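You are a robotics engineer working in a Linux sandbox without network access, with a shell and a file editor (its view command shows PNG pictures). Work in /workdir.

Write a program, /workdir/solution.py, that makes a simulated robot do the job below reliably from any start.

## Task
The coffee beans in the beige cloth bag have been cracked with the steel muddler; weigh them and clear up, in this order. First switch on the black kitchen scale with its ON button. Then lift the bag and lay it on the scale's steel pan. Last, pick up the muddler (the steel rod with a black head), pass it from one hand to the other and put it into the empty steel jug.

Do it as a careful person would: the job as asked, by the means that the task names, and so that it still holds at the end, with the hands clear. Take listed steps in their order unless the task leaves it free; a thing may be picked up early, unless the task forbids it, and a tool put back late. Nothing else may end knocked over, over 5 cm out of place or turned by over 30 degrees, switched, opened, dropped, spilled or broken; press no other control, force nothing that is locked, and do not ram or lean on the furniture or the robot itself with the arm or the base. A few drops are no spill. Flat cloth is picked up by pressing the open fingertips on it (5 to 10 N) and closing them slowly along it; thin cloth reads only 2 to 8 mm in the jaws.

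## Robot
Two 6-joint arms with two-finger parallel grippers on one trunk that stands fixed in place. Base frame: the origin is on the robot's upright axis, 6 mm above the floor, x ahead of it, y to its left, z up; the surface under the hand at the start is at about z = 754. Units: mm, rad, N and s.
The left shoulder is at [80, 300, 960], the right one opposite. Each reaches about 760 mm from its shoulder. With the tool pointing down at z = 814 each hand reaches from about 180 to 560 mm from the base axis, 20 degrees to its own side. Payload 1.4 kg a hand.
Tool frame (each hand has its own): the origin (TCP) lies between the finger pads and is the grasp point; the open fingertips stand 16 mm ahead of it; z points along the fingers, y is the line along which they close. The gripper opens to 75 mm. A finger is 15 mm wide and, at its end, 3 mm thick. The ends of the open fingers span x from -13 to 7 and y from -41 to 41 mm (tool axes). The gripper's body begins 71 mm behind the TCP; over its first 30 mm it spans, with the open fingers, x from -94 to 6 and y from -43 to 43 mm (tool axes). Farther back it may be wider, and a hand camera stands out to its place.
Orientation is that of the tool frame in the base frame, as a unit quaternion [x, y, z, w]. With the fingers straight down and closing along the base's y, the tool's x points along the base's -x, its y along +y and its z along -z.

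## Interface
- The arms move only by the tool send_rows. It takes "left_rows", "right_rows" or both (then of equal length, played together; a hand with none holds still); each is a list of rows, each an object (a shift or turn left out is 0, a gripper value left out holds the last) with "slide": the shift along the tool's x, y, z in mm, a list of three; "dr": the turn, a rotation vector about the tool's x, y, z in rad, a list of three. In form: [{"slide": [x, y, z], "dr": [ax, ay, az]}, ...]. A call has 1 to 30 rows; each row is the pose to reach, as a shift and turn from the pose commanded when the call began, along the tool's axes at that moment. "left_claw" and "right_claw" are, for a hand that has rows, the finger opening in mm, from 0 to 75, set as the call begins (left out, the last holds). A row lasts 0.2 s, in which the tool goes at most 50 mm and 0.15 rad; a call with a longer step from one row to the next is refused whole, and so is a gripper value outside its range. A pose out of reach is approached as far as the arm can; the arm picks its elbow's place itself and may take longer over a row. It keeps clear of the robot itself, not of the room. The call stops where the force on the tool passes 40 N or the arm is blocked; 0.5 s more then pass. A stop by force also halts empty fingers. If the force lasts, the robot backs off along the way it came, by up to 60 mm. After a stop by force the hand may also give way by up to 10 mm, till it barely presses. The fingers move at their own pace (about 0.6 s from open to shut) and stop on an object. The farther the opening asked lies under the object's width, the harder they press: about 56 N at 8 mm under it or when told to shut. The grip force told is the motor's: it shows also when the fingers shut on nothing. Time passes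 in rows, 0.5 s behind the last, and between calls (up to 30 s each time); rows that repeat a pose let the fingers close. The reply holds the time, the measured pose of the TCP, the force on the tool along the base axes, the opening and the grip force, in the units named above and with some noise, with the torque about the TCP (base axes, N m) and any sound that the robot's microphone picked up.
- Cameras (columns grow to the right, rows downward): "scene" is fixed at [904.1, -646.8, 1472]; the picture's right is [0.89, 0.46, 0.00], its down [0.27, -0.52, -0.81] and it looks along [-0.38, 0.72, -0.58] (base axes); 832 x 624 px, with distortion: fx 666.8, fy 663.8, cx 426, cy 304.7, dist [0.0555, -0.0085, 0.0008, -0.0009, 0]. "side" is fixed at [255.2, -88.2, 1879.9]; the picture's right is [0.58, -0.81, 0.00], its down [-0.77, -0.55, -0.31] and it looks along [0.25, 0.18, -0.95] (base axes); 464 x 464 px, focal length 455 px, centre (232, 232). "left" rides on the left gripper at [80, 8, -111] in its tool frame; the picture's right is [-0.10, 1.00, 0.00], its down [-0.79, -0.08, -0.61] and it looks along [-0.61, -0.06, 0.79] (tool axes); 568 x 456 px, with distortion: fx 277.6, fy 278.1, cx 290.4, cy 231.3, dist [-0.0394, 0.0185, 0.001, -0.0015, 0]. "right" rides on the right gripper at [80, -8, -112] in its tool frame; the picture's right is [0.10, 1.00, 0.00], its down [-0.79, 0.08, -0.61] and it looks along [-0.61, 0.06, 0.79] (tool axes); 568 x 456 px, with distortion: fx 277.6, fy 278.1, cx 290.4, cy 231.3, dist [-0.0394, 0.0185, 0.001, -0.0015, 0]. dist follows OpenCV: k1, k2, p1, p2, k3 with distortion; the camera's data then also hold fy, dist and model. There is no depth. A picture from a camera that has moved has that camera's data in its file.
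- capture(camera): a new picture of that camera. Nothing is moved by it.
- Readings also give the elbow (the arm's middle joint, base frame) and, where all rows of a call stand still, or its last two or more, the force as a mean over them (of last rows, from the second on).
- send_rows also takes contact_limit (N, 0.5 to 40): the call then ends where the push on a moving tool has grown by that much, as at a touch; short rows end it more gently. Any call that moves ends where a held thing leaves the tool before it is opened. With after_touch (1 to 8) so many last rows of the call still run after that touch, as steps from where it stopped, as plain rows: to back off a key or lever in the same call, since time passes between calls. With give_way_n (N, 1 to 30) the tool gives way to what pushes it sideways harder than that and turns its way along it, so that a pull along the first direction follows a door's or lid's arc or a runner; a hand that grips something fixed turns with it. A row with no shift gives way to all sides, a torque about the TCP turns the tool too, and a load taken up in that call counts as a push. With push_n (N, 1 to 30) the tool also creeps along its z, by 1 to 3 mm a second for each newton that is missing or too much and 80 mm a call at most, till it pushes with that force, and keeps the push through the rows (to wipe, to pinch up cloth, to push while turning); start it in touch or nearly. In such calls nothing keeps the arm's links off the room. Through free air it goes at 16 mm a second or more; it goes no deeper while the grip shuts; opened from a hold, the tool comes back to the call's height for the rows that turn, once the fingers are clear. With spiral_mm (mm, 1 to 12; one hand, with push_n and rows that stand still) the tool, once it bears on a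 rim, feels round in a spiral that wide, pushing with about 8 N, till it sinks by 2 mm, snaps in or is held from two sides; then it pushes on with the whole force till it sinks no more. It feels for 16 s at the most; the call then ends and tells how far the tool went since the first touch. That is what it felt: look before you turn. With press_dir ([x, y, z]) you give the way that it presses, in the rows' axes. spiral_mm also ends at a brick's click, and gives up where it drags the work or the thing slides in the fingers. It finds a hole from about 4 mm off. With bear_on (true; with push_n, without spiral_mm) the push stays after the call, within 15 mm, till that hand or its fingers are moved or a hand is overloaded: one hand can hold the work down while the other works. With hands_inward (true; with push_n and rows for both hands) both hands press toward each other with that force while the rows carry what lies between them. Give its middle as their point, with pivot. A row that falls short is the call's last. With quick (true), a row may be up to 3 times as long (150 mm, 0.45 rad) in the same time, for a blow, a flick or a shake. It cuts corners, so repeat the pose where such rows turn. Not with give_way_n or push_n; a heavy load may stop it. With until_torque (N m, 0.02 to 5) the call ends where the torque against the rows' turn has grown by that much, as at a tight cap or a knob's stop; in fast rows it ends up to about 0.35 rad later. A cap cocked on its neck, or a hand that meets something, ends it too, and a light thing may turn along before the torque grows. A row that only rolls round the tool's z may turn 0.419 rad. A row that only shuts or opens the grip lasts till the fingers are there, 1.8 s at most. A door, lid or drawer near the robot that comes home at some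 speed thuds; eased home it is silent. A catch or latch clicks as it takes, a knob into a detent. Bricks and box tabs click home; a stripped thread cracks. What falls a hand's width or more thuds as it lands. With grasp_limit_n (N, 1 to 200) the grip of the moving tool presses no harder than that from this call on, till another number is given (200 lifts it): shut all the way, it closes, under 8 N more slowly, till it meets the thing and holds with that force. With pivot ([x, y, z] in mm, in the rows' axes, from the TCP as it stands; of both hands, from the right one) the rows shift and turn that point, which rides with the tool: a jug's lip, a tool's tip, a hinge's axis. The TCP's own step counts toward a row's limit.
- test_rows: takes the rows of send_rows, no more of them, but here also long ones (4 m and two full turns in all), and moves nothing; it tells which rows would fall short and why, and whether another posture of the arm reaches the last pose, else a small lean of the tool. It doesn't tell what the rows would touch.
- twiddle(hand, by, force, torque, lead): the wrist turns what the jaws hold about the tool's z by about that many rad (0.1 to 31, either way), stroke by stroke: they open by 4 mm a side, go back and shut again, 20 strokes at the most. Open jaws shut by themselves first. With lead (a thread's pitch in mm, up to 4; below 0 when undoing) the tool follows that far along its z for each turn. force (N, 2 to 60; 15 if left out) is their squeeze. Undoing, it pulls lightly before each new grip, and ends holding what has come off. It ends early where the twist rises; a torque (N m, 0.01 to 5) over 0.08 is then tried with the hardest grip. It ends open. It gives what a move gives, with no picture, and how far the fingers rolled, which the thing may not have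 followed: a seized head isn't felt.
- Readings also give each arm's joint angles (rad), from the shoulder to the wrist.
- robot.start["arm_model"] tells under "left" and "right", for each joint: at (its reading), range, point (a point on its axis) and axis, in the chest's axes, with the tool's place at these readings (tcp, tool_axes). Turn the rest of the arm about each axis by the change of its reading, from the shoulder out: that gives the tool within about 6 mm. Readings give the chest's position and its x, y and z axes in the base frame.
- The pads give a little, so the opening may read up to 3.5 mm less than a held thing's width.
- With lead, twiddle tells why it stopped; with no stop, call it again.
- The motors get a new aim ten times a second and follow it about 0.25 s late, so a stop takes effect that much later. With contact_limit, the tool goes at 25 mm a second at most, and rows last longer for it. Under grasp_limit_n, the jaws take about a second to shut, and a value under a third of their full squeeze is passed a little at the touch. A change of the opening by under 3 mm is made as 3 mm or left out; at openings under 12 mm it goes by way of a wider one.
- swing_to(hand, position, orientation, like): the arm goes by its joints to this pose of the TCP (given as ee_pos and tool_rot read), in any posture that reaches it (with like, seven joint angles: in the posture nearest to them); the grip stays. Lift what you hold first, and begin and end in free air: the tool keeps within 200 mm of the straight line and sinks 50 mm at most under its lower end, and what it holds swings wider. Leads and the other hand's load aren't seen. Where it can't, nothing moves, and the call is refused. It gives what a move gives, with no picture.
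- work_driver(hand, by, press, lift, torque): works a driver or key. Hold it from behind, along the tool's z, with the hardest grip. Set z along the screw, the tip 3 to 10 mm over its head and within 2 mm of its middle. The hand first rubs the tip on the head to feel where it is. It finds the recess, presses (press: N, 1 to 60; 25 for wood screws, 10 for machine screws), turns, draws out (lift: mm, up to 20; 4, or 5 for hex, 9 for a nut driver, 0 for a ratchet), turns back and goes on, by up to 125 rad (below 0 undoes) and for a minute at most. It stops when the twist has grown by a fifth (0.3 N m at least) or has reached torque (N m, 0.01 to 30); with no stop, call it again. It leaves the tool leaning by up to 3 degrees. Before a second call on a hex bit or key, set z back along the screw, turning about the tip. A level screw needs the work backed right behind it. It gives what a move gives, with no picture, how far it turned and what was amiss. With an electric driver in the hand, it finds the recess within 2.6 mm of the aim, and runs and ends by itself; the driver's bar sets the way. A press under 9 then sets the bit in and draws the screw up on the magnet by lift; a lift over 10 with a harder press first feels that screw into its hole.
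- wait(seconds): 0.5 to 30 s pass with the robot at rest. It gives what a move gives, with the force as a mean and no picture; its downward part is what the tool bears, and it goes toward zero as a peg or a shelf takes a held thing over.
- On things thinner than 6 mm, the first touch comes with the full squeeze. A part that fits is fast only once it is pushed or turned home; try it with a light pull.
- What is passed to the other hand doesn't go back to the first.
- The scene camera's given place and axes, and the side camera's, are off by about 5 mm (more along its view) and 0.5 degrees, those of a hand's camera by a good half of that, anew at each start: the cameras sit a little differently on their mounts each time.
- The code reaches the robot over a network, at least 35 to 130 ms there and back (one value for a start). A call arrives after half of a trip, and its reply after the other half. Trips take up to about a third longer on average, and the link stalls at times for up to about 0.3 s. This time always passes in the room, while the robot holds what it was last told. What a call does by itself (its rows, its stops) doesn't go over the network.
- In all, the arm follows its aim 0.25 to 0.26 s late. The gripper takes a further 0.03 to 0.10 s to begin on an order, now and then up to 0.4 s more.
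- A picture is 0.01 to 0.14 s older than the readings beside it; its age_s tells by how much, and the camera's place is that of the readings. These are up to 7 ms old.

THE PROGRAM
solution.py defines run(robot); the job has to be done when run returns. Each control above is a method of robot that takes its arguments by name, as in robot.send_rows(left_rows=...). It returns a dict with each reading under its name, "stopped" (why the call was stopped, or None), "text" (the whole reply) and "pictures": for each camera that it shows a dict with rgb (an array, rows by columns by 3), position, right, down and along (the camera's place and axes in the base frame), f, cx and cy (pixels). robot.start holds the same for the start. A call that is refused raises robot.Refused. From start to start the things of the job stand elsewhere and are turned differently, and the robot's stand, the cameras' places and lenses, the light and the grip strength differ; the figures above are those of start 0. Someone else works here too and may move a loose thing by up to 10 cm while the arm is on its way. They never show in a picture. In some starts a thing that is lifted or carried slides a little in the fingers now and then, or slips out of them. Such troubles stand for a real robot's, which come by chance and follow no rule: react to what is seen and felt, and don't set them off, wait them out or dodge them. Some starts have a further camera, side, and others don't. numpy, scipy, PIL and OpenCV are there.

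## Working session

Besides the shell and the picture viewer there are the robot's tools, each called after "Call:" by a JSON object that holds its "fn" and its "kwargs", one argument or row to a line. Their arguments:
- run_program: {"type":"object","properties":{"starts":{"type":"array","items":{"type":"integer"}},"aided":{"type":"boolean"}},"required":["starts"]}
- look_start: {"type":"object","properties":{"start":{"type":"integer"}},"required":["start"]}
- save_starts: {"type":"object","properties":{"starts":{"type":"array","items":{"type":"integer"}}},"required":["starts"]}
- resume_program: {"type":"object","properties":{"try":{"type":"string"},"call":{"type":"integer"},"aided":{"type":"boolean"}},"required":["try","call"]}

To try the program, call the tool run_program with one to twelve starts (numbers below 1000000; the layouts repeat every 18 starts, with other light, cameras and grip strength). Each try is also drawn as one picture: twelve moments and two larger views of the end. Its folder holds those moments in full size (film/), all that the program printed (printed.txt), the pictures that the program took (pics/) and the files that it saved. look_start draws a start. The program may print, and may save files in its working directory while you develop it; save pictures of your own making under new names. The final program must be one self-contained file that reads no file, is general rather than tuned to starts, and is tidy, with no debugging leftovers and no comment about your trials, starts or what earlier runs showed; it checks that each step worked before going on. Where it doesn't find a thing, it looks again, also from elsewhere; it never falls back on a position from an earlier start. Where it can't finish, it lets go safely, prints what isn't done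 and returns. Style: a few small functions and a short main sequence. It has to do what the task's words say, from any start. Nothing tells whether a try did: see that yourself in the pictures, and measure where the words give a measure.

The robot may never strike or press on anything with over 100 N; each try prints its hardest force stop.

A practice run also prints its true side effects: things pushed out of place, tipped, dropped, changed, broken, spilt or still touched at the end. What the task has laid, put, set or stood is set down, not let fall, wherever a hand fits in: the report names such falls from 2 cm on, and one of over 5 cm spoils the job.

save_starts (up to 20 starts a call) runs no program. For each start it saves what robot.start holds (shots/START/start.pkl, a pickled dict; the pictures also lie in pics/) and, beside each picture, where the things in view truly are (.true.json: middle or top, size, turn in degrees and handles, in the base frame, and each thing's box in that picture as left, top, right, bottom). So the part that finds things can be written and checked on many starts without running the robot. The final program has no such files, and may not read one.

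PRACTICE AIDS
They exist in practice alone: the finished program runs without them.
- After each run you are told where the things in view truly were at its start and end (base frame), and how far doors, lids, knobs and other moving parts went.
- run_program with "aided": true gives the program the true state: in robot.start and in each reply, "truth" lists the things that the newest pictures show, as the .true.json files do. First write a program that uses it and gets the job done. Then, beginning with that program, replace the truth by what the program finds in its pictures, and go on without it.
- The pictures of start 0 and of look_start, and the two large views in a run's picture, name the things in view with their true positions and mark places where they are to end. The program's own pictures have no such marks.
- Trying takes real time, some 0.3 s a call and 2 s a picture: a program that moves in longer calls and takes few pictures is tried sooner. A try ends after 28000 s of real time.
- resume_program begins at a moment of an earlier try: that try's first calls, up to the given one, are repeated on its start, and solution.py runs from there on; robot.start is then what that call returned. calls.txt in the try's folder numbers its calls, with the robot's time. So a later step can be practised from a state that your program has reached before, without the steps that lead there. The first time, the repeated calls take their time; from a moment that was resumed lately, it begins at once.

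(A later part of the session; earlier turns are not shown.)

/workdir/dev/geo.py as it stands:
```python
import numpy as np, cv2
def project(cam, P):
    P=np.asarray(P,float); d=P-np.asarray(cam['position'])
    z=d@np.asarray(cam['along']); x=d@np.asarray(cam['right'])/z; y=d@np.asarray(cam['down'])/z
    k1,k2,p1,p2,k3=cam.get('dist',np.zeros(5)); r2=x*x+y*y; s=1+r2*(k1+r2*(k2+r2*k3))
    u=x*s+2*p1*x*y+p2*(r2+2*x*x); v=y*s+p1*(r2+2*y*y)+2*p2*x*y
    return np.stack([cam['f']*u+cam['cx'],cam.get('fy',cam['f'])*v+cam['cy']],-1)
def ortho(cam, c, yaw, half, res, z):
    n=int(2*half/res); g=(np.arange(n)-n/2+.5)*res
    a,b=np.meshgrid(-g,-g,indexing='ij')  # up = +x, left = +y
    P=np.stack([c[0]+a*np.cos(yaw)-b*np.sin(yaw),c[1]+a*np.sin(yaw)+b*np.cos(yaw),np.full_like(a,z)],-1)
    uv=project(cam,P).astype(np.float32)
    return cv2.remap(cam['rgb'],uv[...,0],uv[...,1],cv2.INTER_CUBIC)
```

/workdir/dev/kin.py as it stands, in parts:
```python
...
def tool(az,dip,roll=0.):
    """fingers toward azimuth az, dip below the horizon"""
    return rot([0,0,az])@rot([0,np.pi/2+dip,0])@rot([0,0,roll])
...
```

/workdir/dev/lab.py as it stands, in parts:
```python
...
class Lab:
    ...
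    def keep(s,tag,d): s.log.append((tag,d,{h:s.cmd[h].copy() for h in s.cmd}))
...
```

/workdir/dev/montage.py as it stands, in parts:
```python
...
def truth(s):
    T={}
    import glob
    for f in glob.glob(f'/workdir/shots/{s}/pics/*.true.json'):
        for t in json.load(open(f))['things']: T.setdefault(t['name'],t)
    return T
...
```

```bash
cd /workdir/dev; cat > p1_kin.py <<'E'
"""Switch the scale on, lay the bag on its pan, pass the muddler over and stand it in the jug."""
import cv2
import numpy as np
from scipy.spatial.transform import Rotation

X, Y, Z = 0, 1, 2

# The arms. Joints: swing, shoulder, elbow, wrist pitch, wrist yaw, roll.
SIDES = {"left": 1, "right": -1}
UPPER_ARM, FOREARM, WRIST, HAND, CRANK = 264.0, 252.3, 74.0, 166.3, 43.7
JOINT_LOW = np.array([-2.4, -1.4, 0.15, -1.15, -1.4, -1.95])
JOINT_HIGH = np.array([2.4, 1.95, 2.7, 1.65, 1.4, 1.95])
HOME = np.array([0, 0.466, 1.388, 1.284, 0, 0])
STIFFNESS = np.array([80, 80, 80, 10, 10, 10])  # N m / rad
FRICTION = np.array([3, 9, 6.5, 5.5, 7.5, 5.5]) / 1000  # rad that a joint trails its command


# ---------------------------------------------------------------- geometry

def shift(x=0.0, y=0.0, z=0.0):
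    offset = np.stack(np.broadcast_arrays(x, y, z), -1)
    frame = np.tile(np.eye(4), offset.shape[:-1] + (1, 1))
    frame[..., :3, 3] = offset
    return frame


def turn(axis, angle):
    frame, i, j = shift(np.zeros(np.shape(angle))), (axis + 1) % 3, (axis + 2) % 3
    frame[..., i, i] = frame[..., j, j] = np.cos(angle)
    frame[..., j, i], frame[..., i, j] = np.sin(angle), -np.sin(angle)
    return frame


def frame_of(position, rotation):
    frame = shift(*position)
    frame[:3, :3] = rotation
    return frame


def nudge(six):
    """Frame for a shift and a rotation vector."""
    return frame_of(six[:3], cv2.Rodrigues(np.array(six[3:], float))[0])


def place(frame, points):
    """Points (n by 3) of a frame, or of a stack of frames, in the parent frame."""
    return np.asarray(points) @ frame[..., :3, :3].swapaxes(-1, -2) + frame[..., None, :3, 3]


def where(frame):
    return frame[..., :3, 3]


def length(vectors):
    return np.linalg.norm(vectors, axis=-1)


def unit(vectors):
    return vectors / np.maximum(length(vectors), 1e-9)[..., None]


def grid(*axes):
    """All combinations of the values, as one flat array for each axis."""
    return [values.ravel() for values in np.meshgrid(*axes, indexing="ij")]


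def pointing(heading, dip, roll=0.0):
    """Tool orientation with the fingers toward a heading, so far below the horizon."""
    return turn(Z, heading) @ turn(Y, np.pi / 2 + dip) @ turn(Z, roll)


# ---------------------------------------------------------------- arm model

def links(side, joints):
    """Frames of the six joints and of the tool, as the motors tell them."""
    q = np.moveaxis(joints, -1, 0)
    frames = [shift(60, 300 * side, 960) @ turn(Z, q[0])]
    for step in (shift(x=20) @ turn(Y, q[1]), shift(z=UPPER_ARM) @ turn(Y, q[2]),
                 shift(z=FOREARM) @ turn(Y, q[3]), shift(z=WRIST) @ turn(X, q[4]),
                 turn(Z, q[5]), shift(CRANK, 0, HAND)):
        frames.append(frames[-1] @ step)
    return frames


def solve_joints(side, tool):
    """Joint angles for a tool frame; the elbow comes out straight where it is out of reach."""
    wrist = where(tool @ shift(-CRANK, 0, -HAND)) - [60, 300 * side, 960]
    swing = np.arctan2(wrist[..., Y], wrist[..., X])
    rest = turn(Z, -swing) @ tool
    pitch = np.arctan2(rest[..., X, Z], rest[..., Z, Z]) % (2 * np.pi)
    rest = turn(Y, -pitch) @ rest
    yaw = np.arctan2(-rest[..., Y, Z], rest[..., Z, Z])
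    rest = turn(X, -yaw) @ rest
    out = length(wrist[..., :2]) - 20 - WRIST * np.sin(pitch)
    up = wrist[..., Z] - WRIST * np.cos(pitch)
    elbow = np.arccos(np.clip((out**2 + up**2 - UPPER_ARM**2 - FOREARM**2) / (2 * UPPER_ARM * FOREARM), -1, 1))
    shoulder = np.arctan2(out, up) - np.arctan2(FOREARM * np.sin(elbow), UPPER_ARM + FOREARM * np.cos(elbow))
    roll = np.arctan2(rest[..., Y, X], rest[..., X, X])
    return np.stack([swing, shoulder, elbow, pitch - shoulder - elbow, yaw, roll], -1)


def torques(side, joints, force, at=(0, 0, 0)):
    """Joint torques (N m) of a force at a point of the tool."""
    frames = links(side, joints)
    point = where(frames[-1] @ shift(*at))
    return np.stack([(np.cross(point - where(frame), force) * frame[..., :3, axis]).sum(-1)
                     for frame, axis in zip(frames, (Z, Y, Y, Y, X, Z))], -1) / 1000


def sag(side, joints):
    """Give and play of the gears under the hand's weight, which the motors do not see."""
    load = torques(side, joints, [0, 0, -8.8], at=(-35, 0, -120))
    return load * GIVE + np.tanh(load / 0.1) * PLAY


GIVE = np.array([0, 2, 0, 8, 0, 0]) / 1000
PLAY = np.array([0, 0, 0, 2, 3.3, 0]) / 1000
LEAN = -0.0175
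E
cat > refit.py <<'E'
from p1_kin import *
import p1_kin as K, pickle, itertools, ident5
from scipy.linalg import block_diag
np.set_printoptions(precision=2,suppress=True,linewidth=170)
D=ident5.D
def true(side,q,e,give,play,lean):
    K.GIVE,K.PLAY=give,play
    f=lambda q: links(side,q+e[:6]+sag(side,q))[-1]
    B=nudge(np.r_[0,0,0,e[6:9]+[0,lean,0]])
    B=shift(*(where(links(side,HOME)[-1])-where(B@f(HOME))+e[9:12]))@B
    return B@f(q)@nudge(e[12:])
sig=np.r_[np.array([6,4,6,45,25,40,3.5,5,1.4])/1000,.6,1.4,2,1.7,1.7,1.7,.003,.003,.003]
groups=ident5.groups
def unpack(m): return np.r_[0,m[:4],0],np.r_[0,0,0,m[4:6],0],m[6]
m=np.array([2,0,8,0,2,3.3,-17.5])/1000; E=[np.zeros(18) for g in groups]
for it in range(3):
    A=[];b=[];keep=[]
    for g,e in zip(groups,E):
        side=SIDES[g[0]['h']]
        def res(e,m): return np.concatenate([ident5.err(true(side,solve_joints(side,d['X']),e,*unpack(m)),d['Xt']) for d in g])
        r=res(e,m); Je=np.array([(r-res(e+v,m))/.01 for v in np.diag(sig*.01)]).T; Jm=np.array([(r-res(e,m+v))/1e-4 for v in np.eye(7)*1e-4]).T
        C=Je@Je.T+block_diag(*[d['C'] for d in g]); L=np.linalg.cholesky(C); y=r+Je@(e/sig)
        A.append(np.linalg.solve(L,Jm)); b.append(np.linalg.solve(L,y)); keep.append((Je,Jm,C,y,r))
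    A=np.vstack(A);b=np.concatenate(b); dm=np.linalg.lstsq(A,b,rcond=None)[0]; m=m+dm
    E=[sig*(Je.T@np.linalg.solve(C,y-Jm@dm)) for Je,Jm,C,y,r in keep]
    print(m*1000,1000*np.sqrt(np.diag(np.linalg.inv(A.T@A))),(b-A@dm).std(),np.concatenate([k[4] for k in keep]).reshape(-1,6).std(0)*[1,1,1,1e3,1e3,1e3])
print(np.array(E)*np.r_[[1000]*9,[1]*6,[1000]*3]); print((np.array(E)/sig).std(0),(np.array(E)/sig).mean(0))
E
python3 refit.py
```

```text
[  2.74   0.17   8.51  10.93   2.08   1.93 -19.57] [0.21 0.5  0.95 2.82 0.3  0.59 1.54] 0.9913287432661428 [ 5.58  5.53  4.81 31.56 36.83 28.59]
[  2.74   0.22   8.23  11.04   2.05   1.97 -19.63] [0.21 0.5  0.95 2.81 0.3  0.59 1.54] 0.9900431761058505 [1.01 1.02 0.68 3.49 3.88 3.  ]
[  2.74   0.22   8.23  11.04   2.05   1.97 -19.63] [0.21 0.5  0.95 2.81 0.3  0.59 1.54] 0.9900414206904626 [1.01 1.   0.67 3.44 3.79 2.95]
[[  2.9   -0.86   5.06  53.8   11.1  -27.19  -4.61   1.96   0.15   0.12  -0.57   1.26   1.68   0.67   2.42   4.69  -1.07  -0.36]
 [ -3.25  -5.93  -1.58 -38.01 -23.67  12.2   -4.37   8.04  -0.18   0.28  -0.85   1.96   2.75   2.89   3.7    1.74   6.95  -0.49]
 [ -0.1   -4.07   1.35  79.83  -2.86  50.2    2.73   1.51  -0.     0.32  -0.55   2.14   2.47   0.84  -1.29  -1.62   5.34   0.08]
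 [ -4.31   1.96   5.03 -34.37  -9.86 -28.43  -2.83  -1.47  -0.24   0.75  -0.22   1.71  -3.42   0.81   2.75   1.8   -5.04  -0.33]
 [ -6.22   2.4    3.86 -41.35 -16.34 -44.23  -0.46  -6.3   -0.34   0.46  -1.52   0.83   2.47   1.52  -1.45   2.02   3.42  -0.78]
 [ -2.92   4.33  14.21 -10.08  -5.47  44.16   2.85  -5.68  -0.15   0.01   0.02   2.09  -3.3    0.35   1.05  -2.49   5.49   0.21]
 [  5.25   2.15   8.99  -2.72  16.68  18.59  -1.84  -1.99   0.28   0.85   0.44   3.36  -0.71   2.89   1.82  -5.21  -4.38  -0.2 ]
 [ -1.5   -1.49  -5.29 -26.46   8.36 -51.22   0.19   3.65  -0.08   0.42   0.15   2.27  -1.39  -0.52  -1.72   0.1   -1.21  -0.21]
 [-10.87  -6.91  -0.01   0.61 -46.23  34.07  -2.66   5.71  -0.6    0.95   0.73   1.76   1.67   1.48   0.3    0.88  -0.19   0.19]
 [  9.76  -2.47  10.57 -24.53  46.7  -28.56  -0.81  -3.18   0.53  -0.13  -1.1    1.98  -0.51  -2.23   1.09  -2.44  -2.54  -0.08]
 [  0.66  -2.95   4.7   78.1   -5.07 -10.52   0.74   5.02   0.04  -0.09   0.22   1.23  -1.53   2.16   1.15  -2.78   2.75  -0.31]
 [ -5.53   2.55   6.39 -46.99 -17.13 -41.94  -0.18  -5.26  -0.3    0.21  -0.76   2.01  -0.63  -1.25   1.78  -0.57   1.37  -0.22]
 [  4.81  -0.13   5.44   7.65  -1.1   57.66  -2.42  -2.     0.26   0.81   0.52   4.23  -0.03  -0.67  -2.28  -0.37   0.32   0.57]]
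[0.89 0.84 0.83 0.94 0.85 0.94 0.65 0.9  0.21 0.59 0.47 0.43 1.19 0.88 1.06 0.84 1.21 0.11] [-0.15 -0.22  0.75 -0.01 -0.14 -0.03 -0.3  -0.   -0.03  0.64 -0.19  1.03 -0.02  0.4   0.42 -0.11  0.29 -0.05]
```

```bash
cd /workdir/dev; cat > crops.py <<'E'
import pickle,glob,sys,numpy as np,cv2
from geo import *
name=sys.argv[1]; size=float(sys.argv[2]); ims=[]
for run in sorted(glob.glob('/workdir/runs/00[67]*')):
    log=pickle.load(open(run+'/log.pkl','rb')); T={t['name']:t for t in log[0][1]['truth']}; c=np.array(T[name]['centre']); k=0
    for tag,d,cmd in log:
        for h in('left','right'):
            p=d.get('pictures',{}).get(h)
            if p is None: continue
            z=(c-p['position'])@np.array(p['along'])
            if z<80: continue
            u,v=project(p,c)
            if not(70<u<500 and 50<v<200) or k>=4: continue
            hw=size*p['f']/z; s=120/hw
            ims.append(cv2.warpAffine(p['rgb'],np.float32([[s,0,120-s*u],[0,s,120-s*v]]),(240,240),flags=cv2.INTER_CUBIC)); k+=1
while len(ims)%7: ims.append(ims[0]*0)
cv2.imwrite('/workdir/out/z.png',np.vstack([np.hstack(ims[i:i+7]) for i in range(0,len(ims),7)])[...,::-1])
E
python3 crops.py "steel milk jug" 115; cp ../out/z.png ../out/z1.png; python3 crops.py "steel muddler" 140
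```

```text
(no output)
```

View /workdir/out/z1.png

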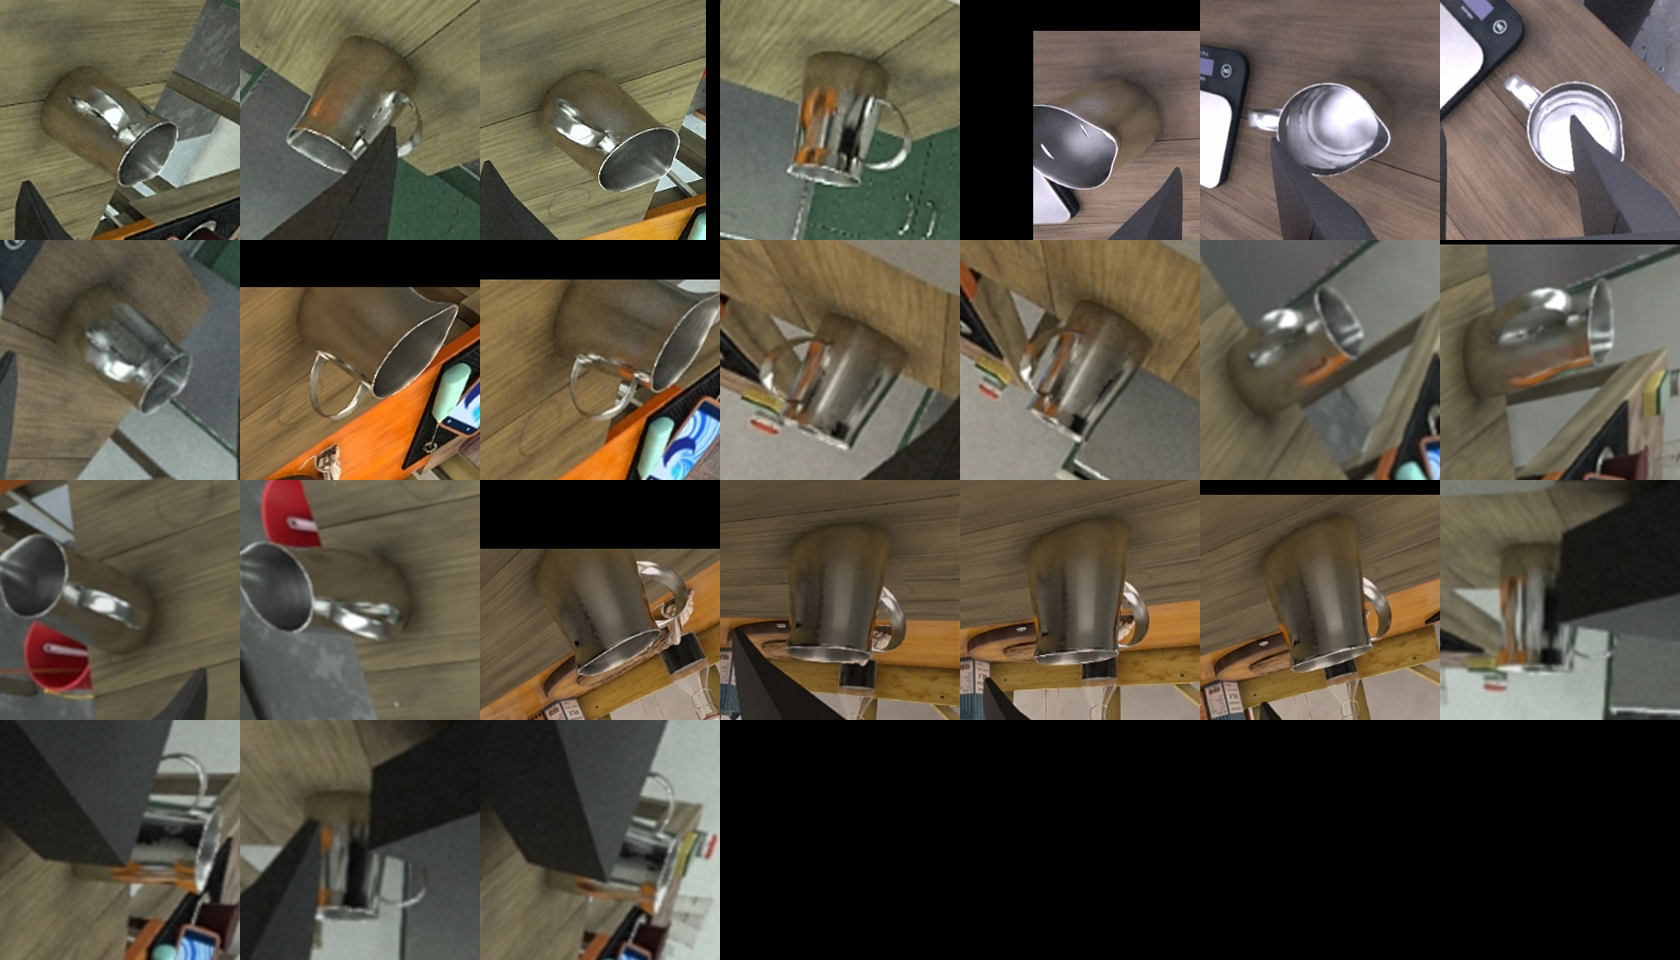

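View /workdir/out/z.png

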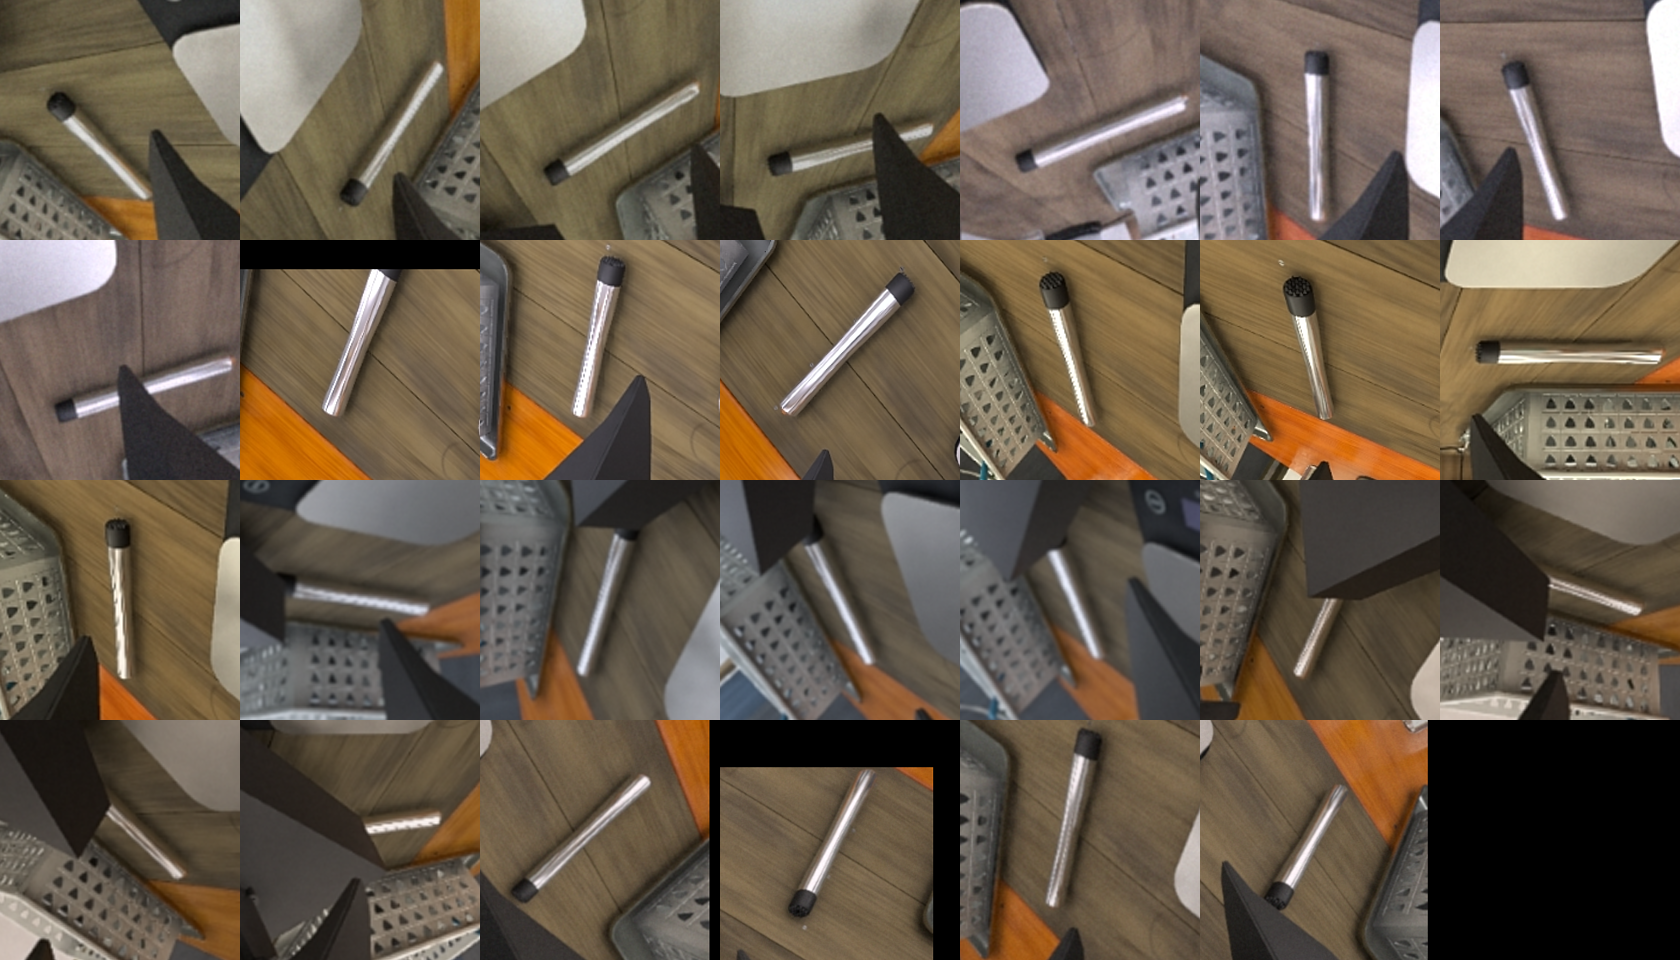

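```bash
cd /workdir/dev; cat > bagv.py <<'E'
from montage import *; from geo import *
ims=[]
for s in range(0,36):
    d=load(s); T=truth(s); a=np.radians(T['scale pan']['yaw']+90); p=np.array(T['scale pan']['top']); c=p+[364*np.cos(a)-222*np.sin(a),364*np.sin(a)+222*np.cos(a),0]
    for n in ('scene','side'):
        if s<24: ims.append(ortho(d['pictures'][n],c,a,200,2,p[2]+15))
cv2.imwrite('/workdir/out/z.png',np.vstack([np.hstack(ims[i:i+8]) for i in range(0,len(ims),8)])[...,::-1])
E
python3 bagv.py
```

```text
(no output)
```

View /workdir/out/z.png

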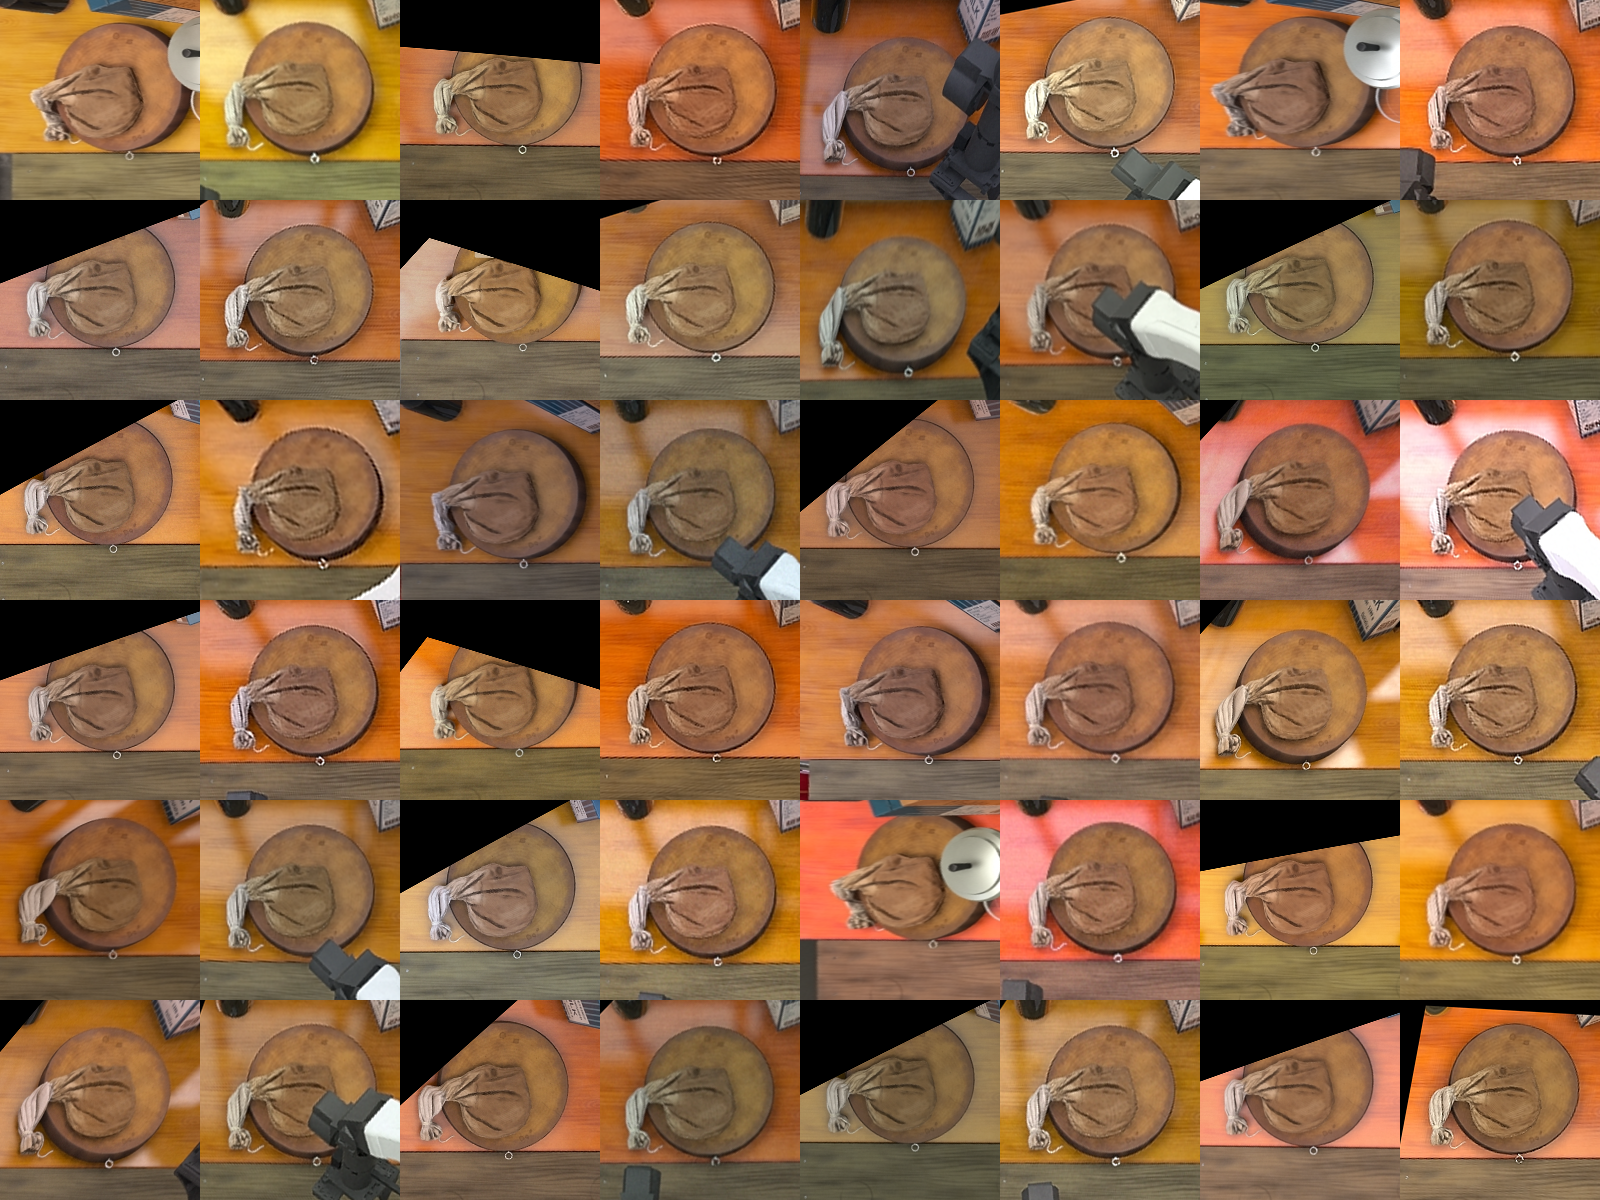

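```bash
cd /workdir/dev; cat > tr.py <<'E'
from montage import *; from geo import *
ims=[]
for s,n in ((0,'side'),(8,'side'),(13,'side'),(0,'scene'),(2,'scene'),(14,'scene')):
    im=ortho(load(s)['pictures'][n],[0,0],0,500,2,890).copy()
    for k in range(-400,401,100):
        cv2.line(im,(0,250-k//2),(500,250-k//2),(0,255,0) if k else (255,0,0),1); cv2.line(im,(250-k//2,0),(250-k//2,500),(0,255,0) if k else (255,0,0),1)
    ims.append(im)
cv2.imwrite('/workdir/out/z.png',np.vstack([np.hstack(ims[i:i+3]) for i in (0,3)])[...,::-1])
d=load(0); p=d['pictures']['left']; print({k:v for k,v in p.items() if k!='rgb'}, d['left_ee_pos'],d['left_tool_rot'],d['left_joint angles'])
from p1_kin import *
ims=[]
for s,h in((0,'left'),(13,'right')):
    d=load(s); p=d['pictures'][h]; T=frame_of(d[h+'_ee_pos'],Rotation.from_quat(d[h+'_tool_rot']).as_matrix()); im=cv2.resize(p['rgb'],None,fx=1.5,fy=1.5)
    for P,c in (([[-3,37.5,16],[-3,-37.5,16]],(255,0,0)),([[6,37.5,-71],[6,-37.5,-71],[6,62,-71],[6,-62,-71]],(0,255,0)),([[-30,37.5,-71],[-30,-37.5,-71],[-94,43,-71],[-94,-43,-71]],(0,255,255)),([[5,37.5,0],[5,-37.5,0],[-11,37.5,0],[-11,-37.5,0]],(255,0,255))):
        for u,v in project(p,place(T,P))*1.5: cv2.circle(im,(int(u),int(v)),3,c,-1)
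    ims.append(im)
cv2.imwrite('/workdir/out/z1.png',np.hstack(ims)[...,::-1])
E
python3 tr.py
```

```text
{'position': array([316.7, 310. , 996.5]), 'right': array([0.0988, 0.9951, 0.0085]), 'down': array([ 0.7854, -0.0832,  0.6134]), 'along': array([ 0.6111, -0.0539, -0.7897]), 'f': 277.6, 'cx': 290.4, 'cy': 231.3, 'fy': 278.1, 'dist': array([-0.0394,  0.0185,  0.001 , -0.0015,  0.    ]), 'model': 'radial', 'age_s': 0.016} [397.3, 303.2, 884.8] [0.001, 1.0, 0.004, 0.001] [-0.003, 0.466, 0.0, 1.628, 1.044, 1.58, -0.005]
```

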